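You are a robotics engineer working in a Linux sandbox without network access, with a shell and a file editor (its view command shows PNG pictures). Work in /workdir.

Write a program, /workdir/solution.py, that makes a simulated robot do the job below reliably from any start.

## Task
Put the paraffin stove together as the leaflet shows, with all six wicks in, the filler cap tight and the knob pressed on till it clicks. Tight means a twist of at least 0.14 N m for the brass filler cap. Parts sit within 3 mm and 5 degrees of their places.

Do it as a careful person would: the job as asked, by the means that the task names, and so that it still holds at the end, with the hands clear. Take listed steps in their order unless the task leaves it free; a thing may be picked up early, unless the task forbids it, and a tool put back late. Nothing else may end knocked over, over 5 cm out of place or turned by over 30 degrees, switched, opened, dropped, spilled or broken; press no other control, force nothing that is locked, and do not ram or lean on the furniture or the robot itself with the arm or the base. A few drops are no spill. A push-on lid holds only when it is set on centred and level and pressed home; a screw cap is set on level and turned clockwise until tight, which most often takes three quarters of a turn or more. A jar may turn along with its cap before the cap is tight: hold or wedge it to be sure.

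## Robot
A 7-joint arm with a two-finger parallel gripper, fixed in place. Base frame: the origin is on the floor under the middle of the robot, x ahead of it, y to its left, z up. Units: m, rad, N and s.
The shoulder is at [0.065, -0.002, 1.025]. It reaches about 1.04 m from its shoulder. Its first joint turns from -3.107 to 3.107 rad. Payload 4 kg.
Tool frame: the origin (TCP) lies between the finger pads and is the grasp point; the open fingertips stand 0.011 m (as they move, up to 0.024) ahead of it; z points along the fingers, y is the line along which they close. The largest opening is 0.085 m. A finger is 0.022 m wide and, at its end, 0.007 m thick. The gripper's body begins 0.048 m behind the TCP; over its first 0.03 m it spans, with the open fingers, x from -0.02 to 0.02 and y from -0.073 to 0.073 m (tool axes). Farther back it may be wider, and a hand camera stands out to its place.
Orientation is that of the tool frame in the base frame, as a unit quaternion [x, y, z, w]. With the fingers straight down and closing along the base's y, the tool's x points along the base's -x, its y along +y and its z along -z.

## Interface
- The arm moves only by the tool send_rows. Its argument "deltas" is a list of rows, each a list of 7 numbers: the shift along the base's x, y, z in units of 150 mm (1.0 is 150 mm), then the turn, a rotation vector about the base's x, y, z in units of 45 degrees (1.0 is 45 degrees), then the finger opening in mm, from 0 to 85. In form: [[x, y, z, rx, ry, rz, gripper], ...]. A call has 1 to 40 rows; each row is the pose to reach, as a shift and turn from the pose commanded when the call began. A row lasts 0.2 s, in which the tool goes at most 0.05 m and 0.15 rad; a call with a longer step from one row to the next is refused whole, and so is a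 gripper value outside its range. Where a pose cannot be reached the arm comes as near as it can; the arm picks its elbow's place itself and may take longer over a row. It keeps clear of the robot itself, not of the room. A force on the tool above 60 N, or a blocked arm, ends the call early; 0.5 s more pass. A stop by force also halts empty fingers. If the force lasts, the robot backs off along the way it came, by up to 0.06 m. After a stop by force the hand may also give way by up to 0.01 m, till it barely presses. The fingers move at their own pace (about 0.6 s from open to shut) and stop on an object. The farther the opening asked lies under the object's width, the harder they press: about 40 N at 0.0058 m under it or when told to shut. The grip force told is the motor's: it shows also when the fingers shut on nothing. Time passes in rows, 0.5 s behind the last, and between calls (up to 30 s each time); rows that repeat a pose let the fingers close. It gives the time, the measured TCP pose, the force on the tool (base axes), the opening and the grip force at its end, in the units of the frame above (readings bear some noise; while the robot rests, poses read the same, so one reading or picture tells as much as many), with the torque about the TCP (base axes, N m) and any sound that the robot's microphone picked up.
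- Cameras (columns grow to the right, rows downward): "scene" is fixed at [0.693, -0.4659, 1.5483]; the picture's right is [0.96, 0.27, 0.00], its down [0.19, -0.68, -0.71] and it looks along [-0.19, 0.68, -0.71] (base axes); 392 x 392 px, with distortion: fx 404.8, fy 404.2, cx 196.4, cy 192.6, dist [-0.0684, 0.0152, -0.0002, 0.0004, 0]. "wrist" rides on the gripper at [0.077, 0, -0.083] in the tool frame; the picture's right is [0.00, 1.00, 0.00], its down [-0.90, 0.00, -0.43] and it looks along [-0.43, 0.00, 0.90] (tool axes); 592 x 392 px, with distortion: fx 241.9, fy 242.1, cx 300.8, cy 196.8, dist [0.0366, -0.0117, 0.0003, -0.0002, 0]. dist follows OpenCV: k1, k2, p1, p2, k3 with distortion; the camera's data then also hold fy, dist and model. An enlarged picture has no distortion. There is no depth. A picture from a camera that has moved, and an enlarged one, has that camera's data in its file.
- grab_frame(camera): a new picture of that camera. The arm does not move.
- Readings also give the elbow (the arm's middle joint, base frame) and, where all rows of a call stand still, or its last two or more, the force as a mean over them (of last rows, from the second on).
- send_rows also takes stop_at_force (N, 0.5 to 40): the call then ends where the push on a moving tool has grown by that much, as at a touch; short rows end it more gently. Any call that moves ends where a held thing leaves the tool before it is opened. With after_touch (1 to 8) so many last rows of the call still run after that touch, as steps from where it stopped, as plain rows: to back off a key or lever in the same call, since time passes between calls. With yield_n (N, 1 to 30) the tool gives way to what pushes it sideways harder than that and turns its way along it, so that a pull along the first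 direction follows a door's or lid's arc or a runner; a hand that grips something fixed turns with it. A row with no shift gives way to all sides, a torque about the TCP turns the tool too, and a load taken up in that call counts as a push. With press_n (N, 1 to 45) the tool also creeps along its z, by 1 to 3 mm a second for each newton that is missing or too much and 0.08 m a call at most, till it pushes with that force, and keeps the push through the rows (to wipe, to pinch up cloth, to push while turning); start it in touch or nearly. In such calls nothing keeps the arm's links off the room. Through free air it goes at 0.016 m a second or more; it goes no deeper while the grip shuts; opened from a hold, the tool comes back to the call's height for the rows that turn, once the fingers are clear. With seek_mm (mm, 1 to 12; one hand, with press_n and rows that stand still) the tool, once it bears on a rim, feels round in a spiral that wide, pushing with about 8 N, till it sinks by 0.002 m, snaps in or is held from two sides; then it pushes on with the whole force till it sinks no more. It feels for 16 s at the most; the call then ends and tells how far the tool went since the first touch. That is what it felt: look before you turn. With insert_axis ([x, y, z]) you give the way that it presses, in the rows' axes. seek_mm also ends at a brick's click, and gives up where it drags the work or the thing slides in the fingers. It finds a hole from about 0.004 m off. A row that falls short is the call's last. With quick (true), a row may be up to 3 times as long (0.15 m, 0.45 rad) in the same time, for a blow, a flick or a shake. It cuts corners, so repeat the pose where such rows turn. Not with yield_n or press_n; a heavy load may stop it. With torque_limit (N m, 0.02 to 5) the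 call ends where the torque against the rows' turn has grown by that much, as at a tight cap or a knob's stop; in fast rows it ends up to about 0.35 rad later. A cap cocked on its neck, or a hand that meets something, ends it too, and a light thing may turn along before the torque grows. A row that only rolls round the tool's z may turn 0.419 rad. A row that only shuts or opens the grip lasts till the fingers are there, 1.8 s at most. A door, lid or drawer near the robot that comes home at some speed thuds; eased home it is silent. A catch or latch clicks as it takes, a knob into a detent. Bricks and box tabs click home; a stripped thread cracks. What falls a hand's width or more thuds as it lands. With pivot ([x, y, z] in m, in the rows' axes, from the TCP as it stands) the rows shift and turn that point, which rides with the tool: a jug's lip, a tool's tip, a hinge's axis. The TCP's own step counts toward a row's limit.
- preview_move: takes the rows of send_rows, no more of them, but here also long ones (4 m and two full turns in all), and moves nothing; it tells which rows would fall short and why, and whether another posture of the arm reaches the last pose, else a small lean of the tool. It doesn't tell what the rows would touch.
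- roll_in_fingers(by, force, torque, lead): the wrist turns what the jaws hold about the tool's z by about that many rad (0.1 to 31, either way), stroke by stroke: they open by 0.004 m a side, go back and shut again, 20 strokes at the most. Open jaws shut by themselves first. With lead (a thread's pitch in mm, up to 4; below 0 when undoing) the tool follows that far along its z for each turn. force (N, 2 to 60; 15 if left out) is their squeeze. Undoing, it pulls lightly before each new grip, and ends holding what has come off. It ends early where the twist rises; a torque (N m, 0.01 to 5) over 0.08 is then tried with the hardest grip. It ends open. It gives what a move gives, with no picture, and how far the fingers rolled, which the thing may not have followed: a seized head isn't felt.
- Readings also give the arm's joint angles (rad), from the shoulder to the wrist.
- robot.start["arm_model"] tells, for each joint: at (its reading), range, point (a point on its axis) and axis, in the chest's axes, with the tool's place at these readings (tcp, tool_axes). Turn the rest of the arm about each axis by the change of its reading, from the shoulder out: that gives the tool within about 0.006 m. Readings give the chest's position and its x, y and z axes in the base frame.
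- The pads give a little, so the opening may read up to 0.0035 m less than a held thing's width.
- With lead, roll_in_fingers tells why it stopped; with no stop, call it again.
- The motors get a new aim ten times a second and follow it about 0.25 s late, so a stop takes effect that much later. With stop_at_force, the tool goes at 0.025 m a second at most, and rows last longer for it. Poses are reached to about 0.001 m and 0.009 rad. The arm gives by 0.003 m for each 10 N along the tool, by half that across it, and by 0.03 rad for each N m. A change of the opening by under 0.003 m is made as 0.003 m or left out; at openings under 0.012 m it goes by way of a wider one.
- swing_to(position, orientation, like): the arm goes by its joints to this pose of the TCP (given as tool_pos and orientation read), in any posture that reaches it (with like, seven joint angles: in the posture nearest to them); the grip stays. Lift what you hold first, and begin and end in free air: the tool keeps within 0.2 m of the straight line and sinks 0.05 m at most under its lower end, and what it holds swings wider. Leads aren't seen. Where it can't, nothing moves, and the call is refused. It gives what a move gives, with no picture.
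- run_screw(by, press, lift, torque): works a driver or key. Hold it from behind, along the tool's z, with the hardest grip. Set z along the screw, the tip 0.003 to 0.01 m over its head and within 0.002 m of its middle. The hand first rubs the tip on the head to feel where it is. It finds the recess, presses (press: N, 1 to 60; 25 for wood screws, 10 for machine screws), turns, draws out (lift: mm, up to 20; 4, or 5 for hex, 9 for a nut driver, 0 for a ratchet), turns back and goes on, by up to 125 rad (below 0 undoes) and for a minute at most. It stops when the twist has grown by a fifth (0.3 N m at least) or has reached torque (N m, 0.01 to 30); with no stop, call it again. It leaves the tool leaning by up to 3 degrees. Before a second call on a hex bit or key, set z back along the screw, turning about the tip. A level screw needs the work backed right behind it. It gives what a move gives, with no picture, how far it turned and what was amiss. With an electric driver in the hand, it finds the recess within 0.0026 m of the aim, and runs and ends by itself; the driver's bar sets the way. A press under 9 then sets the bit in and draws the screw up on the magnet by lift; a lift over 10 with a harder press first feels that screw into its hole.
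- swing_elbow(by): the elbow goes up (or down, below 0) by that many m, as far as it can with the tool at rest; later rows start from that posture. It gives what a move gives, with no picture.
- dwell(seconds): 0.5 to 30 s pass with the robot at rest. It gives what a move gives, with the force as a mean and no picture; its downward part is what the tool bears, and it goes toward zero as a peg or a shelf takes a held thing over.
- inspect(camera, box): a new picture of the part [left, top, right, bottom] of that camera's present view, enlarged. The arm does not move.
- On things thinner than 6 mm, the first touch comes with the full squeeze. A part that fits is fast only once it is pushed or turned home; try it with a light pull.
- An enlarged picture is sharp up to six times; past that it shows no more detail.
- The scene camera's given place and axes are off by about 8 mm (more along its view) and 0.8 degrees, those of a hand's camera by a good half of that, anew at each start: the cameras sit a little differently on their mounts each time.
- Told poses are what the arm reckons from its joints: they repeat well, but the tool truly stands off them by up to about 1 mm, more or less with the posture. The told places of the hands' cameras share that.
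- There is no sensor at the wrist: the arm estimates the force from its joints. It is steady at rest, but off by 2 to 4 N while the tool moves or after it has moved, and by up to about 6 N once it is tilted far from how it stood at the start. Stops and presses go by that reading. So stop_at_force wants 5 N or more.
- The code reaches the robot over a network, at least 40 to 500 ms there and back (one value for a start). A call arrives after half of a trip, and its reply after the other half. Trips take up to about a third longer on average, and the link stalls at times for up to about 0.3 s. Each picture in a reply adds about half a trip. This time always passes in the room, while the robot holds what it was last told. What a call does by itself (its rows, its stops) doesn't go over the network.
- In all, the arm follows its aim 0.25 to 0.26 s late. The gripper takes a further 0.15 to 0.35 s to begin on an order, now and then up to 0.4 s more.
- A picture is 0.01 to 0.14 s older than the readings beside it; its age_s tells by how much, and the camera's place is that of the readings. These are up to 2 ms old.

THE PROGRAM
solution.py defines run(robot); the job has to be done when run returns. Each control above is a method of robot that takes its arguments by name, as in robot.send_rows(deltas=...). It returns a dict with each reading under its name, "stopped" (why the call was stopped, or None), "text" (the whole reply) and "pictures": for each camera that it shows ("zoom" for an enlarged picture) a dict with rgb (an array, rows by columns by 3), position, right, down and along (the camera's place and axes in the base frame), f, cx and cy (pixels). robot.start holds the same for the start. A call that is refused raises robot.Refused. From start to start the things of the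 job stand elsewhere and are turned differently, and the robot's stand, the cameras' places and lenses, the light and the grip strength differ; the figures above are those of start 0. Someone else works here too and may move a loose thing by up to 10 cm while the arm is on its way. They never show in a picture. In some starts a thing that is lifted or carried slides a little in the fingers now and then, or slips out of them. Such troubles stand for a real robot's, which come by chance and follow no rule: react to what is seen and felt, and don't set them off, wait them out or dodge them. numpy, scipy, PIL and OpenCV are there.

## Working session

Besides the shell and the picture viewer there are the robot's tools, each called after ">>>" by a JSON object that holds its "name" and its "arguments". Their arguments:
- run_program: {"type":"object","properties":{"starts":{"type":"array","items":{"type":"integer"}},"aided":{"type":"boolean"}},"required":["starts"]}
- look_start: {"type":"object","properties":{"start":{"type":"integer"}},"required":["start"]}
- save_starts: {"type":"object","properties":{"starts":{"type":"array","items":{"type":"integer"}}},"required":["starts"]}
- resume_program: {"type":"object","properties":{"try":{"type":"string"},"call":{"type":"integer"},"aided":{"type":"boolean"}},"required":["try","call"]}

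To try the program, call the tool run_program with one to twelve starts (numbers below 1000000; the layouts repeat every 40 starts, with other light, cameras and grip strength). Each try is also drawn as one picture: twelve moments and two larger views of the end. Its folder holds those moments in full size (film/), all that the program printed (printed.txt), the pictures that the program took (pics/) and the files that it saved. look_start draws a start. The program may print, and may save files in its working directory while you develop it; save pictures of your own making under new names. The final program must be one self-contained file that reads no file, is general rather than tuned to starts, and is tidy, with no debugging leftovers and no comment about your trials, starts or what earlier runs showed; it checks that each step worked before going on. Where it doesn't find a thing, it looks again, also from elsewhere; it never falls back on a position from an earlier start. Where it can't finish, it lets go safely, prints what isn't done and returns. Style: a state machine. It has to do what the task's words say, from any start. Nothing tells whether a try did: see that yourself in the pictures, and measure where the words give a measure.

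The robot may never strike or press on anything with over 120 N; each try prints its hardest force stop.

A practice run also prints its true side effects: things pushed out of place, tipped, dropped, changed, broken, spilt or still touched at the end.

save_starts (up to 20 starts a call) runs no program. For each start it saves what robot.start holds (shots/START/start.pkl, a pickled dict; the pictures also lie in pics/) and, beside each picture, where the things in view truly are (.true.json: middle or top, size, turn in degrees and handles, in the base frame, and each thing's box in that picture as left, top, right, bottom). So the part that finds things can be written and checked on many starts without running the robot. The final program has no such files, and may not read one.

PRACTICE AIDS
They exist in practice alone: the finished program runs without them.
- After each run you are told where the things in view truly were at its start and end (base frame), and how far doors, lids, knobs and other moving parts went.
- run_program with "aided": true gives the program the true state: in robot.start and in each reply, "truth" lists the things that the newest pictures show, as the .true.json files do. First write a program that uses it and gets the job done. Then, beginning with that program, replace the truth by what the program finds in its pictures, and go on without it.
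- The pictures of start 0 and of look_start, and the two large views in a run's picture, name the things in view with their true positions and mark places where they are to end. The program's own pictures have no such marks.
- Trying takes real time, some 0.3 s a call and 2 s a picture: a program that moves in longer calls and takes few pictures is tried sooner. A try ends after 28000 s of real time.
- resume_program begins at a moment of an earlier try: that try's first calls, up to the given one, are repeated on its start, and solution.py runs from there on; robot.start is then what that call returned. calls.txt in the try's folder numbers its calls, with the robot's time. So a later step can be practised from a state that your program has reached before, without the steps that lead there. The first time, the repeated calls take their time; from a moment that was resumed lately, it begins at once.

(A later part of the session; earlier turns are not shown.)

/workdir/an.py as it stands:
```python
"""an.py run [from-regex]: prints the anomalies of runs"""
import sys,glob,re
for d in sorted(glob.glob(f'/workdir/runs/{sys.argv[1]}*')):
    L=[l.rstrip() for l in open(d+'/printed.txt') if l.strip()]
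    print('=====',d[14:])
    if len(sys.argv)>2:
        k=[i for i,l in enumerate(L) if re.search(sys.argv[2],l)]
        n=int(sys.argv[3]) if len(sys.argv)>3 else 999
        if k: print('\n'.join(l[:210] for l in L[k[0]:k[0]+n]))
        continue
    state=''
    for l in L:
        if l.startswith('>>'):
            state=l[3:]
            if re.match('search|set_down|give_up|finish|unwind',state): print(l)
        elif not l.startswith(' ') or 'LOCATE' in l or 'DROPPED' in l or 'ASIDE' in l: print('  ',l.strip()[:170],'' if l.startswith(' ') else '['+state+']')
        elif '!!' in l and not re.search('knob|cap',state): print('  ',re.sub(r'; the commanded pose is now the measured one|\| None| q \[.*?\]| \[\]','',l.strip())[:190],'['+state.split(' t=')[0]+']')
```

>>> {"name": "run_program", "arguments": {"starts": [80,81,82,83,84,85,86,87,88,95,96,97], "aided": true}}

```text
start 80: the program ran to its end; ended at 917 s after 529 calls; force stops 0; side effects: none; picture: runs/028_start80/film.png
truly, at the start (base frame, m): stove tank middle [0.576, 0.366, 0.79], turned -48.0 degrees; cotton wick middle [0.235, 0.527, 0.772], turned -44.0 degrees; cotton wick middle [0.265, 0.498, 0.772], turned -44.0 degrees; cotton wick middle [0.295, 0.468, 0.772], turned -44.0 degrees; cotton wick middle [0.325, 0.439, 0.772], turned -44.0 degrees; cotton wick middle [0.355, 0.409, 0.772], turned -44.0 degrees; cotton wick middle [0.266, 0.558, 0.772], turned -44.0 degrees; stove leg middle [0.326, 0.5, 0.818], turned -44.0 degrees; stove leg middle [0.356, 0.47, 0.818], turned -44.0 degrees; stove leg middle [0.386, 0.441, 0.818], turned -44.0 degrees; inner burner sleeve middle [0.55, 0.174, 0.77], turned -64.0 degrees; outer burner sleeve middle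 [0.641, 0.137, 0.775], turned -44.0 degrees; green chimney middle [0.463, 0.529, 0.787], turned -43.0 degrees; black top ring middle [0.828, 0.17, 0.748], turned -44.0 degrees; pan support middle [0.38, 0.693, 0.755], turned 145.0 degrees; brass filler cap middle [0.799, -0.022, 0.748], turned 68.0 degrees
truly, at the end (base frame, m): stove tank middle [0.58, 0.36, 0.79], turned -54.0 degrees; cotton wick middle [0.547, 0.357, 0.822], turned -100.0 degrees; cotton wick middle [0.56, 0.386, 0.822], turned -69.0 degrees; cotton wick middle [0.6, 0.333, 0.822], turned -84.0 degrees; cotton wick middle [0.593, 0.39, 0.822], turned -39.0 degrees; cotton wick middle [0.613, 0.364, 0.822], turned -24.0 degrees; cotton wick middle [0.566, 0.329, 0.822], turned -84.0 degrees; stove leg middle [0.589, 0.279, 0.868], turned -24.0 degrees; stove leg middle [0.505, 0.394, 0.868], turned -145.0 degrees; stove leg middle [0.646, 0.408, 0.868], turned -99.0 degrees; inner burner sleeve middle [0.58, 0.361, 0.855], turned -40.0 degrees; outer burner sleeve middle [0.58, 0.359, 0.86], turned -20.0 degrees; green chimney middle [0.58, 0.36, 0.872], turned -66.0 degrees; black top ring middle [0.58, 0.359, 0.938], turned -54.0 degrees; pan support middle [0.58, 0.358, 0.941], turned 125.0 degrees; brass filler cap middle [0.512, 0.311, 0.837], turned 107.0 degrees

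start 81: the program ran to its end; ended at 843 s after 421 calls; force stops 0; side effects: none; picture: runs/028_start81/film.png
truly, at the start (base frame, m): stove tank middle [0.499, 0.439, 0.79], turned -46.0 degrees; cotton wick middle [0.155, 0.589, 0.772], turned -47.0 degrees; cotton wick middle [0.184, 0.558, 0.772], turned -47.0 degrees; cotton wick middle [0.213, 0.528, 0.772], turned -47.0 degrees; cotton wick middle [0.241, 0.497, 0.772], turned -47.0 degrees; cotton wick middle [0.27, 0.467, 0.772], turned -47.0 degrees; cotton wick middle [0.187, 0.619, 0.772], turned -47.0 degrees; stove leg middle [0.245, 0.558, 0.818], turned -47.0 degrees; stove leg middle [0.273, 0.527, 0.818], turned -47.0 degrees; stove leg middle [0.302, 0.497, 0.818], turned -47.0 degrees; inner burner sleeve middle [0.614, 0.143, 0.77], turned -28.0 degrees; outer burner sleeve middle [0.543, 0.23, 0.775], turned -43.0 degrees; green chimney middle [0.351, 0.595, 0.787], turned -139.0 degrees; black top ring middle [0.779, 0.215, 0.748], turned -43.0 degrees; pan support middle [0.285, 0.801, 0.755], turned -97.0 degrees; brass filler cap middle [0.656, 0.058, 0.748], turned -45.0 degrees
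truly, at the end (base frame, m): stove tank middle [0.501, 0.437, 0.79], turned -48.0 degrees; cotton wick middle [0.468, 0.43, 0.822], turned -108.0 degrees; cotton wick middle [0.478, 0.462, 0.822], turned -78.0 degrees; cotton wick middle [0.522, 0.412, 0.822], turned -79.0 degrees; cotton wick middle [0.511, 0.469, 0.822], turned -49.0 degrees; cotton wick middle [0.533, 0.444, 0.822], turned -18.0 degrees; cotton wick middle [0.49, 0.406, 0.822], turned -78.0 degrees; stove leg middle [0.517, 0.356, 0.868], turned -33.0 degrees; stove leg middle [0.423, 0.463, 0.868], turned -124.0 degrees; stove leg middle [0.562, 0.491, 0.868], turned -78.0 degrees; inner burner sleeve middle [0.501, 0.438, 0.855], turned -2.0 degrees; outer burner sleeve middle [0.5, 0.437, 0.86], turned -15.0 degrees; green chimney middle [0.501, 0.437, 0.872], turned -157.0 degrees; black top ring middle [0.501, 0.437, 0.938], turned -49.0 degrees; pan support middle [0.502, 0.437, 0.941], turned -138.0 degrees; brass filler cap middle [0.438, 0.381, 0.837], turned -3.0 degrees

start 82: the program ran to its end; ended at 773 s after 418 calls; force stops 0; side effects: none; picture: runs/028_start82/film.png
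truly, at the start (base frame, m): stove tank middle [0.583, 0.428, 0.79], turned -45.0 degrees; cotton wick middle [0.224, 0.607, 0.772], turned -46.0 degrees; cotton wick middle [0.254, 0.577, 0.772], turned -46.0 degrees; cotton wick middle [0.283, 0.547, 0.772], turned -46.0 degrees; cotton wick middle [0.312, 0.517, 0.772], turned -46.0 degrees; cotton wick middle [0.341, 0.487, 0.772], turned -46.0 degrees; cotton wick middle [0.256, 0.638, 0.772], turned -46.0 degrees; stove leg middle [0.314, 0.578, 0.818], turned -46.0 degrees; stove leg middle [0.344, 0.548, 0.818], turned -46.0 degrees; stove leg middle [0.373, 0.517, 0.818], turned -46.0 degrees; inner burner sleeve middle [0.671, 0.146, 0.77], turned -22.0 degrees; outer burner sleeve middle [0.619, 0.231, 0.775], turned -45.0 degrees; green chimney middle [0.499, 0.613, 0.787], turned -47.0 degrees; black top ring middle [0.842, 0.205, 0.748], turned -52.0 degrees; pan support middle [0.45, 0.807, 0.755], turned -159.0 degrees; brass filler cap middle [0.713, 0.083, 0.748], turned 53.0 degrees
truly, at the end (base frame, m): stove tank middle [0.583, 0.426, 0.79], turned -47.0 degrees; cotton wick middle [0.551, 0.419, 0.822], turned -92.0 degrees; cotton wick middle [0.561, 0.45, 0.822], turned -77.0 degrees; cotton wick middle [0.606, 0.402, 0.822], turned -78.0 degrees; cotton wick middle [0.594, 0.457, 0.822], turned -78.0 degrees; cotton wick middle [0.616, 0.433, 0.822], turned -17.0 degrees; cotton wick middle [0.573, 0.395, 0.822], turned -78.0 degrees; stove leg middle [0.602, 0.346, 0.868], turned -17.0 degrees; stove leg middle [0.505, 0.451, 0.868], turned -122.0 degrees; stove leg middle [0.644, 0.482, 0.868], turned -77.0 degrees; inner burner sleeve middle [0.584, 0.426, 0.855], turned 22.0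 degrees; outer burner sleeve middle [0.583, 0.426, 0.86], turned -32.0 degrees; green chimney middle [0.584, 0.427, 0.872], turned -64.0 degrees; black top ring middle [0.583, 0.426, 0.938], turned -48.0 degrees; pan support middle [0.583, 0.426, 0.941], turned -138.0 degrees; brass filler cap middle [0.522, 0.369, 0.837], turned 98.0 degrees

start 83: the program ran to its end; ended at 967 s after 507 calls; force stops 0; side effects: none; picture: runs/028_start83/film.png
truly, at the start (base frame, m): stove tank middle [0.371, 0.357, 0.79], turned -45.0 degrees; cotton wick middle [0.04, 0.564, 0.772], turned -50.0 degrees; cotton wick middle [0.067, 0.532, 0.772], turned -50.0 degrees; cotton wick middle [0.094, 0.5, 0.772], turned -50.0 degrees; cotton wick middle [0.121, 0.468, 0.772], turned -50.0 degrees; cotton wick middle [0.147, 0.435, 0.772], turned -50.0 degrees; cotton wick middle [0.074, 0.593, 0.772], turned -50.0 degrees; stove leg middle [0.127, 0.528, 0.818], turned -50.0 degrees; stove leg middle [0.154, 0.496, 0.818], turned -50.0 degrees; stove leg middle [0.181, 0.464, 0.818], turned -50.0 degrees; inner burner sleeve middle [0.47, 0.078, 0.77], turned -51.0 degrees; outer burner sleeve middle [0.399, 0.149, 0.775], turned -42.0 degrees; green chimney middle [0.285, 0.532, 0.787], turned -47.0 degrees; black top ring middle [0.601, 0.163, 0.748], turned -45.0 degrees; pan support middle [0.189, 0.682, 0.755], turned -164.0 degrees; brass filler cap middle [0.507, 0.294, 0.748], turned -37.0 degrees
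truly, at the end (base frame, m): stove tank middle [0.372, 0.356, 0.79], turned -48.0 degrees; cotton wick middle [0.34, 0.349, 0.822], turned -78.0 degrees; cotton wick middle [0.381, 0.387, 0.822], turned -33.0 degrees; cotton wick middle [0.403, 0.363, 0.822], turned -18.0 degrees; cotton wick middle [0.361, 0.324, 0.822], turned -93.0 degrees; stove leg middle [0.389, 0.275, 0.868], turned -48.0 degrees; stove leg middle [0.293, 0.381, 0.868], turned -152.0 degrees; stove leg middle [0.432, 0.411, 0.868], turned -77.0 degrees; inner burner sleeve middle [0.371, 0.356, 0.855], turned -9.0 degrees; outer burner sleeve middle [0.371, 0.356, 0.86], turned -15.0 degrees; green chimney middle [0.371, 0.357, 0.872], turned -65.0 degrees; black top ring middle [0.372, 0.356, 0.938], turned -48.0 degrees; pan support middle [0.371, 0.356, 0.941], turned 132.0 degrees; brass filler cap middle [0.309, 0.299, 0.837], turned -105.0 degrees; red wick knob middle [0.452, 0.33, 0.837], turned 2.0 degrees; leaflet middle [0.555, 0.531, 0.873], turned -45.0 degrees

start 84: the program ran to its end; ended at 768 s after 430 calls; force stops 0; side effects: none; picture: runs/028_start84/film.png
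truly, at the start (base frame, m): stove tank middle [0.477, 0.322, 0.79], turned -45.0 degrees; cotton wick middle [0.158, 0.452, 0.772], turned -41.0 degrees; cotton wick middle [0.19, 0.425, 0.772], turned -41.0 degrees; cotton wick middle [0.221, 0.397, 0.772], turned -41.0 degrees; cotton wick middle [0.253, 0.369, 0.772], turned -41.0 degrees; cotton wick middle [0.284, 0.342, 0.772], turned -41.0 degrees; cotton wick middle [0.187, 0.485, 0.772], turned -41.0 degrees; stove leg middle [0.25, 0.43, 0.818], turned -41.0 degrees; stove leg middle [0.282, 0.402, 0.818], turned -41.0 degrees; stove leg middle [0.313, 0.375, 0.818], turned -41.0 degrees; inner burner sleeve middle [0.565, 0.015, 0.77], turned -35.0 degrees; outer burner sleeve middle [0.497, 0.109, 0.775], turned -45.0 degrees; green chimney middle [0.368, 0.495, 0.787], turned 22.0 degrees; black top ring middle [0.708, 0.135, 0.748], turned -48.0 degrees; pan support middle [0.317, 0.718, 0.755], turned -88.0 degrees; brass filler cap middle [0.659, -0.093, 0.748], turned 7.0 degrees
truly, at the end (base frame, m): stove tank middle [0.48, 0.318, 0.79], turned -50.0 degrees; cotton wick middle [0.447, 0.312, 0.822], turned -95.0 degrees; cotton wick middle [0.458, 0.343, 0.822], turned -65.0 degrees; cotton wick middle [0.501, 0.293, 0.822], turned -64.0 degrees; cotton wick middle [0.491, 0.35, 0.822], turned -80.0 degrees; cotton wick middle [0.512, 0.324, 0.822], turned -66.0 degrees; cotton wick middle [0.469, 0.287, 0.822], turned -80.0 degrees; stove leg middle [0.494, 0.237, 0.868], turned -5.0 degrees; stove leg middle [0.402, 0.345, 0.868], turned -128.0 degrees; stove leg middle [0.542, 0.371, 0.868], turned -79.0 degrees; inner burner sleeve middle [0.48, 0.319, 0.855], turned 5.0 degrees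; outer burner sleeve middle [0.48, 0.318, 0.86], turned -36.0 degrees; green chimney middle [0.479, 0.319, 0.872], turned 3.0 degrees; black top ring middle [0.478, 0.319, 0.938], turned -50.0 degrees; pan support middle [0.478, 0.319, 0.941], turned -141.0 degrees; brass filler cap middle [0.415, 0.264, 0.837], turned 4.0 degrees

start 85: the program ran to its end; ended at 976 s after 459 calls; force stops 0; side effects: none; picture: runs/028_start85/film.png
truly, at the start (base frame, m): stove tank middle [0.442, 0.357, 0.79], turned -45.0 degrees; cotton wick middle [0.09, 0.521, 0.772], turned -45.0 degrees; cotton wick middle [0.119, 0.492, 0.772], turned -45.0 degrees; cotton wick middle [0.149, 0.462, 0.772], turned -45.0 degrees; cotton wick middle [0.179, 0.432, 0.772], turned -45.0 degrees; cotton wick middle [0.209, 0.403, 0.772], turned -45.0 degrees; cotton wick middle [0.121, 0.552, 0.772], turned -45.0 degrees; stove leg middle [0.18, 0.493, 0.818], turned -45.0 degrees; stove leg middle [0.21, 0.464, 0.818], turned -45.0 degrees; stove leg middle [0.24, 0.434, 0.818], turned -45.0 degrees; inner burner sleeve middle [0.546, 0.065, 0.77], turned -83.0 degrees; outer burner sleeve middle [0.467, 0.144, 0.775], turned -47.0 degrees; green chimney middle [0.326, 0.512, 0.787], turned -40.0 degrees; black top ring middle [0.672, 0.163, 0.748], turned -45.0 degrees; pan support middle [0.245, 0.67, 0.755], turned -144.0 degrees; brass filler cap middle [0.615, -0.055, 0.748], turned 55.0 degrees
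truly, at the end (base frame, m): stove tank middle [0.445, 0.352, 0.79], turned -49.0 degrees; cotton wick middle [0.412, 0.344, 0.822], turned -64.0 degrees; cotton wick middle [0.423, 0.377, 0.822], turned -119.0 degrees; cotton wick middle [0.467, 0.327, 0.822], turned -78.0 degrees; cotton wick middle [0.455, 0.383, 0.822], turned -50.0 degrees; cotton wick middle [0.478, 0.358, 0.822], turned -19.0 degrees; cotton wick middle [0.434, 0.32, 0.822], turned -93.0 degrees; stove leg middle [0.461, 0.271, 0.868], turned -34.0 degrees; stove leg middle [0.367, 0.378, 0.868], turned -123.0 degrees; stove leg middle [0.507, 0.406, 0.868], turned -94.0 degrees; inner burner sleeve middle [0.446, 0.351, 0.855], turned -58.0 degrees; outer burner sleeve middle [0.445, 0.351, 0.86], turned -20.0 degrees; green chimney middle [0.445, 0.351, 0.872], turned -74.0 degrees; black top ring middle [0.445, 0.35, 0.938], turned -48.0 degrees; pan support middle [0.446, 0.35, 0.941], turned -138.0 degrees; brass filler cap middle [0.382, 0.296, 0.837], turned 79.0 degrees

start 86: the program ran to its end; ended at 855 s after 456 calls; force stops 0; side effects: none; picture: runs/028_start86/film.png
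truly, at the start (base frame, m): stove tank middle [0.442, 0.357, 0.79], turned -45.0 degrees; cotton wick middle [0.094, 0.504, 0.772], turned -47.0 degrees; cotton wick middle [0.123, 0.473, 0.772], turned -47.0 degrees; cotton wick middle [0.152, 0.442, 0.772], turned -47.0 degrees; cotton wick middle [0.18, 0.412, 0.772], turned -47.0 degrees; cotton wick middle [0.209, 0.381, 0.772], turned -47.0 degrees; cotton wick middle [0.126, 0.534, 0.772], turned -47.0 degrees; stove leg middle [0.184, 0.472, 0.818], turned -47.0 degrees; stove leg middle [0.212, 0.442, 0.818], turned -47.0 degrees; stove leg middle [0.241, 0.411, 0.818], turned -47.0 degrees; inner burner sleeve middle [0.552, 0.071, 0.77], turned -117.0 degrees; outer burner sleeve middle [0.478, 0.16, 0.775], turned -45.0 degrees; green chimney middle [0.308, 0.509, 0.787], turned 45.0 degrees; black top ring middle [0.672, 0.163, 0.748], turned -45.0 degrees; pan support middle [0.208, 0.652, 0.755], turned -54.0 degrees; brass filler cap middle [0.634, -0.066, 0.748], turned 97.0 degrees
truly, at the end (base frame, m): stove tank middle [0.443, 0.355, 0.79], turned -48.0 degrees; cotton wick middle [0.411, 0.347, 0.822], turned -63.0 degrees; cotton wick middle [0.42, 0.38, 0.822], turned -62.0 degrees; cotton wick middle [0.465, 0.33, 0.822], turned -62.0 degrees; cotton wick middle [0.452, 0.387, 0.822], turned -77.0 degrees; cotton wick middle [0.475, 0.362, 0.822], turned -18.0 degrees; cotton wick middle [0.432, 0.324, 0.822], turned -92.0 degrees; stove leg middle [0.461, 0.275, 0.868], turned -33.0 degrees; stove leg middle [0.365, 0.379, 0.868], turned -123.0 degrees; stove leg middle [0.504, 0.411, 0.868], turned -77.0 degrees; inner burner sleeve middle [0.443, 0.356, 0.855], turned -89.0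 degrees; outer burner sleeve middle [0.443, 0.355, 0.86], turned -36.0 degrees; green chimney middle [0.443, 0.356, 0.872], turned 28.0 degrees; black top ring middle [0.444, 0.355, 0.938], turned -48.0 degrees; pan support middle [0.445, 0.356, 0.941], turned -47.0 degrees; brass filler cap middle [0.381, 0.298, 0.837], turned 111.0 degrees

start 87: the program ran to its end; ended at 789 s after 407 calls; force stops 0; side effects: none; picture: runs/028_start87/film.png
truly, at the start (base frame, m): stove tank middle [0.583, 0.286, 0.79], turned -45.0 degrees; cotton wick middle [0.257, 0.416, 0.772], turned -49.0 degrees; cotton wick middle [0.284, 0.384, 0.772], turned -49.0 degrees; cotton wick middle [0.311, 0.352, 0.772], turned -49.0 degrees; cotton wick middle [0.339, 0.32, 0.772], turned -49.0 degrees; cotton wick middle [0.366, 0.288, 0.772], turned -49.0 degrees; cotton wick middle [0.29, 0.445, 0.772], turned -49.0 degrees; stove leg middle [0.345, 0.381, 0.818], turned -49.0 degrees; stove leg middle [0.372, 0.349, 0.818], turned -49.0 degrees; stove leg middle [0.399, 0.317, 0.818], turned -49.0 degrees; inner burner sleeve middle [0.683, 0.027, 0.77], turned 45.0 degrees; outer burner sleeve middle [0.619, 0.089, 0.775], turned -45.0 degrees; green chimney middle [0.505, 0.47, 0.787], turned -45.0 degrees; black top ring middle [0.845, 0.075, 0.748], turned -43.0 degrees; pan support middle [0.433, 0.617, 0.755], turned 39.0 degrees; brass filler cap middle [0.643, -0.03, 0.748], turned 14.0 degrees
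truly, at the end (base frame, m): stove tank middle [0.583, 0.286, 0.79], turned -45.0 degrees; cotton wick middle [0.551, 0.277, 0.822], turned -90.0 degrees; cotton wick middle [0.559, 0.309, 0.822], turned -75.0 degrees; cotton wick middle [0.606, 0.262, 0.822], turned -74.0 degrees; cotton wick middle [0.591, 0.318, 0.822], turned -75.0 degrees; cotton wick middle [0.615, 0.294, 0.822], turned -75.0 degrees; cotton wick middle [0.575, 0.254, 0.822], turned -90.0 degrees; stove leg middle [0.605, 0.207, 0.868], turned -165.0 degrees; stove leg middle [0.504, 0.306, 0.868], turned -120.0 degrees; stove leg middle [0.641, 0.344, 0.868], turned -90.0 degrees; inner burner sleeve middle [0.584, 0.286, 0.855], turned 91.0 degrees; outer burner sleeve middle [0.583, 0.287, 0.86], turned -29.0 degrees; green chimney middle [0.583, 0.286, 0.872], turned -43.0 degrees; black top ring middle [0.584, 0.287, 0.938], turned -44.0 degrees; pan support middle [0.584, 0.287, 0.941], turned 46.0 degrees; brass filler cap middle [0.524, 0.226, 0.837], turned 45.0 degrees

start 88: the program ran to its end; ended at 876 s after 468 calls; force stops 0; side effects: none; picture: runs/028_start88/film.png
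truly, at the start (base frame, m): stove tank middle [0.425, 0.431, 0.79], turned -43.0 degrees; cotton wick middle [0.092, 0.566, 0.772], turned -40.0 degrees; cotton wick middle [0.124, 0.539, 0.772], turned -40.0 degrees; cotton wick middle [0.156, 0.512, 0.772], turned -40.0 degrees; cotton wick middle [0.188, 0.485, 0.772], turned -40.0 degrees; cotton wick middle [0.22, 0.458, 0.772], turned -40.0 degrees; cotton wick middle [0.12, 0.6, 0.772], turned -40.0 degrees; stove leg middle [0.184, 0.545, 0.818], turned -40.0 degrees; stove leg middle [0.216, 0.518, 0.818], turned -40.0 degrees; stove leg middle [0.248, 0.491, 0.818], turned -40.0 degrees; inner burner sleeve middle [0.529, 0.145, 0.77], turned -118.0 degrees; outer burner sleeve middle [0.468, 0.224, 0.775], turned -47.0 degrees; green chimney middle [0.314, 0.598, 0.787], turned 30.0 degrees; black top ring middle [0.672, 0.233, 0.748], turned -45.0 degrees; pan support middle [0.178, 0.798, 0.755], turned -128.0 degrees; brass filler cap middle [0.575, 0.087, 0.748], turned -98.0 degrees
truly, at the end (base frame, m): stove tank middle [0.428, 0.427, 0.79], turned -47.0 degrees; cotton wick middle [0.396, 0.42, 0.822], turned -63.0 degrees; cotton wick middle [0.405, 0.451, 0.822], turned -63.0 degrees; cotton wick middle [0.45, 0.403, 0.822], turned -91.0 degrees; cotton wick middle [0.438, 0.459, 0.822], turned -32.0 degrees; cotton wick middle [0.46, 0.435, 0.822], turned -17.0 degrees; cotton wick middle [0.418, 0.395, 0.822], turned -78.0 degrees; stove leg middle [0.446, 0.347, 0.868], turned -32.0 degrees; stove leg middle [0.349, 0.451, 0.868], turned -61.0 degrees; stove leg middle [0.488, 0.483, 0.868], turned -91.0 degrees; inner burner sleeve middle [0.428, 0.427, 0.855], turned -89.0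 degrees; outer burner sleeve middle [0.429, 0.427, 0.86], turned -19.0 degrees; green chimney middle [0.428, 0.427, 0.872], turned 12.0 degrees; black top ring middle [0.429, 0.427, 0.938], turned -47.0 degrees; pan support middle [0.429, 0.426, 0.941], turned -137.0 degrees; brass filler cap middle [0.366, 0.37, 0.837], turned -52.0 degrees

start 95: the program ran to its end; ended at 745 s after 419 calls; force stops 0; side effects: none; picture: runs/028_start95/film.png
truly, at the start (base frame, m): stove tank middle [0.548, 0.393, 0.79], turned -45.0 degrees; cotton wick middle [0.246, 0.535, 0.772], turned -55.0 degrees; cotton wick middle [0.27, 0.501, 0.772], turned -55.0 degrees; cotton wick middle [0.295, 0.466, 0.772], turned -55.0 degrees; cotton wick middle [0.319, 0.432, 0.772], turned -55.0 degrees; cotton wick middle [0.343, 0.398, 0.772], turned -55.0 degrees; cotton wick middle [0.282, 0.56, 0.772], turned -55.0 degrees; stove leg middle [0.331, 0.492, 0.818], turned -55.0 degrees; stove leg middle [0.355, 0.457, 0.818], turned -55.0 degrees; stove leg middle [0.379, 0.423, 0.818], turned -55.0 degrees; inner burner sleeve middle [0.631, 0.105, 0.77], turned -55.0 degrees; outer burner sleeve middle [0.568, 0.172, 0.775], turned 134.0 degrees; green chimney middle [0.419, 0.589, 0.787], turned -53.0 degrees; black top ring middle [0.762, 0.23, 0.748], turned -132.0 degrees; pan support middle [0.317, 0.755, 0.755], turned 170.0 degrees; brass filler cap middle [0.692, 0.053, 0.748], turned -26.0 degrees
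truly, at the end (base frame, m): stove tank middle [0.548, 0.393, 0.79], turned -45.0 degrees; cotton wick middle [0.516, 0.385, 0.822], turned -91.0 degrees; cotton wick middle [0.524, 0.416, 0.822], turned -76.0 degrees; cotton wick middle [0.571, 0.37, 0.822], turned -90.0 degrees; cotton wick middle [0.556, 0.425, 0.822], turned -90.0 degrees; cotton wick middle [0.579, 0.401, 0.822], turned -60.0 degrees; cotton wick middle [0.539, 0.361, 0.822], turned -75.0 degrees; stove leg middle [0.569, 0.313, 0.868], turned -31.0 degrees; stove leg middle [0.469, 0.414, 0.868], turned -121.0 degrees; stove leg middle [0.606, 0.451, 0.868], turned -90.0 degrees; inner burner sleeve middle [0.548, 0.392, 0.855], turned -11.0 degrees; outer burner sleeve middle [0.548, 0.392, 0.86], turned 147.0 degrees; green chimney middle [0.547, 0.394, 0.872], turned -68.0 degrees; black top ring middle [0.546, 0.393, 0.938], turned -165.0 degrees; pan support middle [0.545, 0.393, 0.941], turned 135.0 degrees; brass filler cap middle [0.488, 0.333, 0.837], turned 20.0 degrees

start 96: the program ran to its end; ended at 819 s after 468 calls; force stops 0; side effects: none; picture: runs/028_start96/film.png
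truly, at the start (base frame, m): stove tank middle [0.492, 0.343, 0.79], turned -45.0 degrees; cotton wick middle [0.168, 0.484, 0.772], turned -46.0 degrees; cotton wick middle [0.197, 0.454, 0.772], turned -46.0 degrees; cotton wick middle [0.227, 0.424, 0.772], turned -46.0 degrees; cotton wick middle [0.256, 0.394, 0.772], turned -46.0 degrees; cotton wick middle [0.286, 0.364, 0.772], turned -46.0 degrees; cotton wick middle [0.199, 0.515, 0.772], turned -46.0 degrees; stove leg middle [0.258, 0.455, 0.818], turned -46.0 degrees; stove leg middle [0.288, 0.425, 0.818], turned -46.0 degrees; stove leg middle [0.317, 0.395, 0.818], turned -46.0 degrees; inner burner sleeve middle [0.686, 0.355, 0.77], turned -141.0 degrees; outer burner sleeve middle [0.543, 0.142, 0.775], turned -51.0 degrees; green chimney middle [0.417, 0.552, 0.787], turned -48.0 degrees; black top ring middle [0.742, 0.163, 0.748], turned -45.0 degrees; pan support middle [0.331, 0.728, 0.755], turned -21.0 degrees; brass filler cap middle [0.667, 0.032, 0.748], turned -135.0 degrees
truly, at the end (base frame, m): stove tank middle [0.496, 0.337, 0.79], turned -50.0 degrees; cotton wick middle [0.464, 0.331, 0.822], turned -98.0 degrees; cotton wick middle [0.475, 0.362, 0.822], turned -64.0 degrees; cotton wick middle [0.517, 0.311, 0.822], turned -64.0 degrees; cotton wick middle [0.507, 0.368, 0.822], turned -34.0 degrees; cotton wick middle [0.528, 0.343, 0.822], turned -66.0 degrees; cotton wick middle [0.485, 0.306, 0.822], turned -80.0 degrees; stove leg middle [0.26, 0.453, 0.818], turned -45.0 degrees; stove leg middle [0.289, 0.423, 0.818], turned -45.0 degrees; stove leg middle [0.319, 0.394, 0.818], turned -45.0 degrees; inner burner sleeve middle [0.271, 0.585, 0.77], turned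 -179.0 degrees; outer burner sleeve middle [0.543, 0.142, 0.775], turned -51.0 degrees; green chimney middle [0.417, 0.552, 0.787], turned -48.0 degrees; black top ring middle [0.742, 0.163, 0.748], turned -45.0 degrees; pan support middle [0.331, 0.728, 0.755], turned -21.0 degrees; brass filler cap middle [0.432, 0.283, 0.837], turned -108.0 degrees

start 97: the program ran to its end; ended at 745 s after 415 calls; force stops 0; side effects: none; picture: runs/028_start97/film.png
truly, at the start (base frame, m): stove tank middle [0.548, 0.322, 0.79], turned -45.0 degrees; cotton wick middle [0.234, 0.442, 0.772], turned -45.0 degrees; cotton wick middle [0.263, 0.413, 0.772], turned -45.0 degrees; cotton wick middle [0.293, 0.383, 0.772], turned -45.0 degrees; cotton wick middle [0.323, 0.354, 0.772], turned -45.0 degrees; cotton wick middle [0.353, 0.324, 0.772], turned -45.0 degrees; cotton wick middle [0.264, 0.474, 0.772], turned -45.0 degrees; stove leg middle [0.324, 0.415, 0.818], turned -45.0 degrees; stove leg middle [0.354, 0.385, 0.818], turned -45.0 degrees; stove leg middle [0.384, 0.356, 0.818], turned -45.0 degrees; inner burner sleeve middle [0.635, 0.021, 0.77], turned -44.0 degrees; outer burner sleeve middle [0.584, 0.125, 0.775], turned -45.0 degrees; green chimney middle [0.425, 0.487, 0.787], turned -52.0 degrees; black top ring middle [0.778, 0.127, 0.748], turned -45.0 degrees; pan support middle [0.236, 0.637, 0.755], turned 39.0 degrees; brass filler cap middle [0.715, -0.044, 0.748], turned -51.0 degrees
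truly, at the end (base frame, m): stove tank middle [0.547, 0.321, 0.79], turned -45.0 degrees; cotton wick middle [0.515, 0.313, 0.822], turned -90.0 degrees; cotton wick middle [0.571, 0.298, 0.822], turned -77.0 degrees; cotton wick middle [0.556, 0.353, 0.822], turned -75.0 degrees; cotton wick middle [0.579, 0.329, 0.822], turned -75.0 degrees; cotton wick middle [0.539, 0.289, 0.822], turned -90.0 degrees; stove leg middle [0.569, 0.242, 0.868], turned 0.0 degrees; stove leg middle [0.468, 0.343, 0.868], turned -120.0 degrees; stove leg middle [0.606, 0.379, 0.868], turned -90.0 degrees; inner burner sleeve middle [0.548, 0.321, 0.855], turned -14.0 degrees; outer burner sleeve middle [0.547, 0.321, 0.86], turned -14.0 degrees; green chimney middle [0.548, 0.321, 0.872], turned -70.0 degrees; black top ring middle [0.548, 0.321, 0.938], turned -45.0 degrees; pan support middle [0.547, 0.321, 0.941], turned 45.0 degrees; brass filler cap middle [0.488, 0.262, 0.837], turned -22.0 degrees; leaflet middle [0.713, 0.514, 0.873], turned -46.0 degrees
```

```bash
cd /workdir; python an.py 028 | cut -c1-200
```

```text
===== 028_start80
   !! stopped in row 5: the held thing left the tool  | F [ 0.1  1.2 -0.7] w 33.6 tcp [547.  173.  848.4] [carry inner sleeve]
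   carry: the part has left the fingers [carry inner sleeve t=420 cpu=116 call=239]
>> search inner sleeve t=428 cpu=117 call=243
   confirm v [110, 111, 112] LOCATE inner sleeve score 0.79 size 275 (551.0 182.1 0.1) tilt 0.0 dir -100 yaw 0.0 | T-e [-0.   0.9 -1.4] tilt 0 yaw -64.0 
   !! stopped in row 4: the held thing left the tool  | F [ 0.2  1.7 -1.1] w 16.5 tcp [547.9 181.7 839.8] [carry inner sleeve]
   carry: the part has left the fingers [carry inner sleeve t=489 cpu=131 call=269]
>> search inner sleeve t=497 cpu=132 call=273
   confirm v [119, 120, 121] LOCATE inner sleeve score 0.75 size 273 (554.4 182.0 0.1) tilt 0.0 dir -136 yaw -0.2 | T-e [-0.4  1.  -1.3] tilt 0 yaw -61.0 
   !! stopped in row 5: the held thing left the tool  | F [-0.3  2.1 -1.8] w 0.0 tcp [648.1  94.2 865.9] [carry outer sleeve]
   carry: the part has left the fingers [carry outer sleeve t=589 cpu=152 call=320]
>> search outer sleeve t=597 cpu=153 call=324
   confirm v [138, 139, 140] LOCATE outer sleeve score 0.69 size 458 (641.7 133.3 0.1) tilt 0.0 dir -130 yaw -0.0 | T-e [ 0.8  0.7 -1.4] tilt 0 yaw -41.0 
>> finish  t=914 cpu=218 call=528
   The stove is complete. [finish  t=914 cpu=218 call=528]
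===== 028_start81
>> finish  t=840 cpu=171 call=420
   The stove is complete. [finish  t=840 cpu=171 call=420]
===== 028_start82
>> finish  t=770 cpu=174 call=417
   The stove is complete. [finish  t=770 cpu=174 call=417]
===== 028_start83
   !! stopped in row 13: the held thing left the tool  | F [-0.9 -0.9 -2.9] w 0.0 tcp [170.9 354.3 907.2] [carry wick]
   carry: the part has left the fingers [carry wick t=339 cpu=111 call=175]
>> search wick t=350 cpu=112 call=180
   confirm v [81, 82, 83] LOCATE wick score 0.44 size 108 (141.8 364.2 -0.0) tilt 0.0 dir 146 yaw -0.1 | T-e [ 0.4 -0.2  0.3] tilt 0 yaw -69.0 
   confirm v [84, 85, 86] LOCATE wick score 0.30 size 73 (120.0 467.2 5.1) tilt 3.8 dir 70 yaw 129.8 | T-e [  21.3 -104.7   -4.7] tilt 0 yaw -69.0 
   confirm v [87, 88, 89] LOCATE wick score 0.30 size 73 (147.0 435.2 5.0) tilt 2.9 dir 73 yaw 129.8 | T-e [ -5.6 -72.3  -4.7] tilt 0 yaw -69.0 
   confirm v [93, 94, 95] LOCATE wick score 0.30 size 91 (94.0 500.1 5.1) tilt 1.8 dir 100 yaw 129.8 | T-e [-54.   63.2   0.2] tilt 0 yaw -50.0 
   confirm v [96, 97, 98] LOCATE wick score 0.34 size 74 (145.8 435.1 5.1) tilt 5.4 dir 34 yaw 129.8 | T-e [ -6.1 -72.3  -4.7] tilt 0 yaw -69.0 
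   confirm v [99, 100, 101] LOCATE wick score 0.11 size 133 (127.7 515.4 22.9) tilt 85.3 dir -132 yaw -38.1 | T-e [-69.7  68.6   7.3] tilt 0 yaw -50.0 
   !! stopped in row 9: TOUCH  | F [-0.7 -0.2  0.5] w 3.2 tcp [398.8 323.1 901.7] [lower outer sleeve]
   !! stopped in row 6: TOUCH  | F [ 0.2 -1.1 -1.1] w 6.1 tcp [350.1 337.6 960.6] [lower pan support]
>> finish  t=964 cpu=255 call=506
   The stove is complete. [finish  t=964 cpu=255 call=506]
===== 028_start84
>> finish  t=765 cpu=188 call=429
   The stove is complete. [finish  t=765 cpu=188 call=429]
===== 028_start85
   !! stopped in row 10: the held thing left the tool  | F [ 0.5  0.  -1.3] w 0.0 tcp [225.3 362.9 883.8] [carry wick]
   carry: the part has left the fingers [carry wick t=394 cpu=108 call=170]
>> search wick t=406 cpu=109 call=175
   confirm v [77, 78, 79] LOCATE wick score 0.55 size 109 (195.8 369.8 -0.1) tilt 0.0 dir -15 yaw -0.1 | T-e [-1.6  0.2  0.3] tilt 0 yaw -52.0 
>> finish  t=972 cpu=214 call=458
   The stove is complete. [finish  t=972 cpu=214 call=458]
===== 028_start86
   approach: the outer sleeve is not where it was [approach outer sleeve t=507 cpu=134 call=267]
>> search outer sleeve t=520 cpu=137 call=272
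   confirm v [128, 129, 130] LOCATE outer sleeve score 0.76 size 465 (414.3 170.5 -0.0) tilt 0.0 dir -112 yaw -0.0 | T-e [ 1.2 -1.5 -0.3] tilt 0 yaw -48.0 
   !! stopped in row 9: TOUCH  | F [-3.9 -0.2 -1.4] w 4.2 tcp [460.3 316.8 902.3] [lower outer sleeve]
   !! stopped in row 6: TOUCH  | F [-3.6  0.  -3. ] w 6.1 tcp [421.  335.5 962. ] [lower pan support]
>> finish  t=852 cpu=195 call=455
   The stove is complete. [finish  t=852 cpu=195 call=455]
===== 028_start87
   !! stopped in row 8: TOUCH  | F [-0.2 -1.9 -0.4] w 2.8 tcp [597.3 230.3 924.9] [lower chimney]
>> finish  t=786 cpu=167 call=406
   The stove is complete. [finish  t=786 cpu=167 call=406]
===== 028_start88
   !! stopped in row 8: the held thing left the tool  | F [-0.8 -0.8 -2.5] w 0.0 tcp [258.7 612.  910.5] [carry chimney]
   carry: the part has left the fingers [carry chimney t=515 cpu=131 call=280]
>> search chimney t=524 cpu=131 call=284
   confirm v [130, 131, 132] LOCATE chimney score 0.79 size 522 (283.9 606.9 0.0) tilt 0.0 dir -167 yaw 0.0 | T-e [-0.9  0.1 -0.8] tilt 0 yaw 28.0 
   !! stopped in row 6: TOUCH  | F [-0.8 -0.1 -1.5] w 2.1 tcp [340.8 483.4 961.4] [lower top ring]
   !! stopped in row 10: the held thing left the tool  | F [-1.3 -0.4 -1.1] w 0.0 tcp [246.3 644.1 934.7] [carry pan support]
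   carry: the part has left the fingers [carry pan support t=778 cpu=176 call=424]
>> search pan support t=792 cpu=179 call=429
   confirm v [191, 192, 193] LOCATE pan support score 0.85 size 555 (245.2 698.6 0.0) tilt 0.0 dir -62 yaw 140.7 | T-e [-1.2  0.4 -0.8] tilt 0 yaw -130.0 
>> finish  t=873 cpu=200 call=467
   The stove is complete. [finish  t=873 cpu=200 call=467]
===== 028_start95
   !! stopped in row 5: TOUCH  | F [-0.7  1.5  2.8] w 6.1 tcp [524.5 372.2 961.9] [lower pan support]
>> finish  t=742 cpu=169 call=418
   The stove is complete. [finish  t=742 cpu=169 call=418]
===== 028_start96
   !! stopped in row 5: TOUCH  | F [3.2 1.2 1.3] w 45.2 tcp [490.3 343.2 901.3] [lower inner sleeve]
   !! stopped in row 4: TOUCH  | F [ 2.7  2.3 -1.1] w 45.2 tcp [489.6 343.1 901.1] [lower inner sleeve]
   !! stopped in row 5: TOUCH  | F [2.4 1.4 1.5] w 45.2 tcp [489.9 343.4 900.6] [lower inner sleeve]
   !! stopped in row 4: TOUCH  | F [3.3 0.7 0.1] w 45.2 tcp [489.8 343.4 900.6] [lower inner sleeve]
   !! stopped in row 5: TOUCH  | F [1.9 1.4 0. ] w 45.2 tcp [489.5 342.9 900.9] [lower inner sleeve]
   !! stopped in row 3: TOUCH  | F [3.4 0.5 1.4] w 45.2 tcp [490.  343.5 900.3] [lower inner sleeve]
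   setting cost 5.63 ASIDE rel -69 pitch 49 roll 10 (270.9 581.9 0.0) tilt 0.0 dir 8 yaw -75.0 
>> set_down inner sleeve t=510 cpu=150 call=318
   !! stopped in row 10: TOUCH  | F [2.3 0.9 2.4] w 45.2 tcp [262.1 584.6 800.7] [set_down inner sleeve]
   !! stopped in row 4: TOUCH  | F [ 2.2 -0.3  1.5] w 45.2 tcp [261.7 583.8 800.8] [set_down inner sleeve]
>> search inner sleeve t=517 cpu=150 call=322
   confirm v [158, 159, 160] LOCATE inner sleeve score 0.80 size 270 (284.9 579.2 -0.3) tilt 0.0 dir 69 yaw -0.0 | T-e [ 1.1  0.8 -0.1] tilt 0 yaw 124.0 
   approach: the inner sleeve is not where it was [approach inner sleeve t=570 cpu=164 call=341]
>> search inner sleeve t=587 cpu=165 call=349
   confirm v [167, 168, 169] LOCATE inner sleeve score 0.82 size 269 (231.6 618.8 -0.3) tilt 0.0 dir 139 yaw 0.1 | T-e [ 0.4  0.2 -0.1] tilt 0 yaw 123.0 
   !! stopped in row 6: TOUCH  | F [-1.3  0.6  1.5] w 45.2 tcp [496.4 331.1 903. ] [lower inner sleeve]
   !! stopped in row 4: TOUCH  | F [-1.1  1.5  1.6] w 45.2 tcp [496.2 331.1 902.9] [lower inner sleeve]
   !! stopped in row 6: TOUCH  | F [-0.9  1.4  2. ] w 45.2 tcp [496.3 331.  903.3] [lower inner sleeve]
   !! stopped in row 4: TOUCH  | F [-1.   2.1  0.7] w 45.2 tcp [496.7 330.9 902.9] [lower inner sleeve]
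   !! stopped in row 6: TOUCH  | F [-0.2  1.5  2.6] w 45.2 tcp [495.9 331.5 903. ] [lower inner sleeve]
   !! stopped in row 4: TOUCH  | F [-1.4  2.2  0.9] w 45.2 tcp [495.8 331.  902.7] [lower inner sleeve]
   setting cost 8.69 ASIDE rel 45 pitch 31 roll -4 (270.9 581.9 0.0) tilt 0.0 dir -89 yaw 45.0 
>> set_down inner sleeve t=699 cpu=191 call=407
>> search inner sleeve t=705 cpu=191 call=410
   confirm v [191, 192, 193] LOCATE inner sleeve score 0.82 size 269 (265.5 602.5 -0.3) tilt 0.0 dir 82 yaw -0.1 | T-e [ 0.5  0.5 -0.1] tilt 0 yaw -174.0 
   !! stopped in row 5: TOUCH  | F [1.7 1.8 2.3] w 44.9 tcp [491.8 334.4 905.3] [lower inner sleeve]
   !! stopped in row 4: TOUCH  | F [1.6 0.8 1.9] w 44.9 tcp [492.6 334.4 905.1] [lower inner sleeve]
   !! stopped in row 5: TOUCH  | F [2.4 1.2 1.6] w 44.9 tcp [491.7 333.6 905. ] [lower inner sleeve]
   !! stopped in row 4: TOUCH  | F [1.3 2.1 0.6] w 44.9 tcp [491.7 333.9 904.9] [lower inner sleeve]
   !! stopped in row 8: TOUCH  | F [0.9 2.7 1.6] w 44.9 tcp [491.1 333.2 892.9] [lower inner sleeve]
   !! stopped in row 4: TOUCH  | F [1.9 2.6 0.6] w 45.2 tcp [493.8 334.2 891.9] [lower inner sleeve]
   setting cost 11.50 ASIDE rel -32 pitch 21 roll -2 (270.9 581.9 0.0) tilt 0.0 dir -152 yaw -15.0 
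>> set_down inner sleeve t=810 cpu=216 call=464
>> give_up inner sleeve t=816 cpu=216 call=467
   Not done: inner sleeve, outer sleeve, chimney, leg, leg, leg, top ring, pan support [give_up inner sleeve t=816 cpu=216 call=467]
===== 028_start97
   !! stopped in row 9: TOUCH  | F [-0.7 -0.1  2.8] w 45.2 tcp [545.2 319.1 884.6] [lower inner sleeve]
>> finish  t=742 cpu=173 call=414
   The stove is complete. [finish  t=742 cpu=173 call=414]
```

```bash
cd /workdir && ls && python an.py 028_start96 'line_up inner' 30 | cut -c1-220 | head -120
```

```text
an.py
dev.py
exp
mk.sh
pics
prof.py
runs
shots
show.py
slips.py
solution.py
src
src_v1
src_v2
src_v3
src_v4
src_v5
src_v6
st.py
start0
sub.py
t1.py
t10.py
t11.py
t12.py
t13.py
t14.py
t15.py
t16.py
t17.py
t18.py
t19.py
t2.py
t20.py
t21.py
t22.py
t23.py
t24.py
t25.py
t26.py
t27.py
t28.py
t29.py
t3.py
t30.py
t31.py
t32.py
t33.py
t34.py
t35.py
t36.py
t37.py
t38.py
t39.py
t4.py
t40.py
t41.py
t42.py
t43.py
t44.py
t45.py
t46.py
t47.py
t48.py
t49.py
t5.py
t50.py
t51.py
t52.py
t53.py
t54.py
t55.py
t6.py
t7.py
t8.py
t9.py
tmp
tools.py
===== 028_start96
>> line_up inner sleeve t=440 cpu=125 call=240
      measure_held v [104] 0.36/16 0.46/22 0.66/35 SLID change [-16.6   8.8   4.6] 22.1deg w 45.2 | T-e [ 7.3 -3.1 -2.8] tilt 0 yaw 139.0
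      measure_stove v [105, 106] scores 0.62 (495.7 334.8 0.0) tilt 0.0 dir 0 yaw -49.5 | T-e [ 0.5  1.9 -0.4] tilt 0 yaw -50.0
>> carry inner sleeve t=440 cpu=126 call=243
      setting cost 0.62 seat rel -86 pitch 49 roll 10 (495.7 334.8 85.0) tilt 0.0 dir 159 yaw -124.5
      measure_held v [107] 0.63/34 0.68/36 0.68/35  change [ 0.8  0.1 -0.1] 0.9deg w 45.2 | T-e [ 7.  -3.  -2.5] tilt 0 yaw 139.0
>> line_up inner sleeve t=448 cpu=127 call=247
      measure_held v [108] 0.63/33 0.64/35 0.64/35  change [0.4 0.6 0. ] 1.1deg w 45.2 | T-e [ 3.8 -8.   0.1] tilt 22 yaw 98.0
      measure_stove v [109, 110] scores 0.58 (494.1 335.0 0.0) tilt 0.0 dir 0 yaw -49.3 | T-e [ 2.1  1.7 -0.4] tilt 0 yaw -50.0
      measure_held v [111] 0.62/34 0.64/35 0.65/38  change [-0.3  0.5  0.1] 0.9deg w 45.2 | T-e [ 3.7 -7.2  0.3] tilt 22 yaw 98.0
      measure_stove v [112, 113] scores 0.60 (494.1 335.0 0.0) tilt 0.0 dir 0 yaw -49.3 | T-e [ 2.1  1.7 -0.4] tilt 0 yaw -50.0
      measure_held v [114] 0.58/29 0.59/32 0.64/38  change [ 0.5 -1.1  0. ] 1.5deg w 45.2 | T-e [ 4.1 -6.8  0.7] tilt 23 yaw 98.0
      measure_stove v [115, 116] scores 0.58 (494.2 334.9 0.0) tilt 0.0 dir 0 yaw -49.3 | T-e [ 2.1  1.8 -0.4] tilt 0 yaw -50.0
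      measure_held v [117] 0.65/35 0.68/36 0.65/38  change [ 0.6 -0.2  0. ] 0.7deg w 45.2 | T-e [ 3.9 -6.7  0.4] tilt 20 yaw 98.0
      measure_stove v [118, 119] scores 0.57 (494.2 335.2 0.0) tilt 0.0 dir 0 yaw -49.3 | T-e [ 2.   1.6 -0.4] tilt 0 yaw -50.0
      measure_held v [120] 0.62/33 0.67/36 0.66/38  change [-0.2  0.9  0.1] 1.3deg w 45.2 | T-e [ 4.3 -7.7  0.4] tilt 21 yaw 98.0
      measure_stove v [121, 122] scores 0.58 (494.2 335.1 0.0) tilt 0.0 dir 0 yaw -49.3 | T-e [ 2.   1.6 -0.4] tilt 0 yaw -50.0
      measure_held v [123] 0.63/33 0.66/37 0.68/39  change [ 0.6 -1.   0. ] 1.1deg w 45.2 | T-e [ 4.3 -7.3  0.4] tilt 23 yaw 98.0
      measure_stove v [124, 125] scores 0.57 (494.2 335.2 0.0) tilt 0.0 dir 0 yaw -49.3 | T-e [ 2.1  1.5 -0.4] tilt 0 yaw -50.0
>> lower inner sleeve t=465 cpu=134 call=271
   !! stopped in row 5: TOUCH | None | F [3.2 1.2 1.3] w 45.2 tcp [490.3 343.2 901.3] q [ 1.2  1.   0.3  1.2  0.6  1.4 -1.9] []
   !! stopped in row 4: TOUCH | None | F [ 2.7  2.3 -1.1] w 45.2 tcp [489.6 343.1 901.1] q [ 1.2  1.   0.3  1.2  0.6  1.4 -1.9] []
>> line_up inner sleeve t=469 cpu=134 call=274
      measure_held v [126] 0.68/37 0.67/36 0.63/37  change [0.2 0.5 0.1] 1.0deg w 45.2 | T-e [ 4.2 -7.6  0.5] tilt 21 yaw 98.0
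      measure_stove v [127, 128] scores 0.58 (494.2 335.0 0.0) tilt 0.0 dir 0 yaw -49.3 | T-e [ 2.   1.7 -0.4] tilt 0 yaw -50.0
      measure_held v [129] 0.65/35 0.62/34 0.62/35  change [ 0.9 -1.5  0. ] 1.6deg w 45.2 | T-e [ 3.8 -7.   0.2] tilt 22 yaw 98.0
      measure_stove v [130, 131] scores 0.58 (494.2 335.1 0.0) tilt 0.0 dir 0 yaw -49.3 | T-e [ 2.1  1.6 -0.4] tilt 0 yaw -50.0
      measure_held v [132] 0.56/29 0.55/28 0.64/38  change [ 0.7 -0.8 -0. ] 1.3deg w 45.2 | T-e [ 3.6 -6.7  0.5] tilt 20 yaw 98.0
      measure_stove v [133, 134] scores 0.56 (494.2 334.8 0.0) tilt 0.0 dir 0 yaw -49.3 | T-e [ 2.   1.9 -0.4] tilt 0 yaw -50.0
      measure_held v [135] 0.66/35 0.69/37 0.64/39  change [0.2 0.4 0. ] 0.8deg w 45.2 | T-e [ 3.9 -7.8  0.8] tilt 21 yaw 98.0
```

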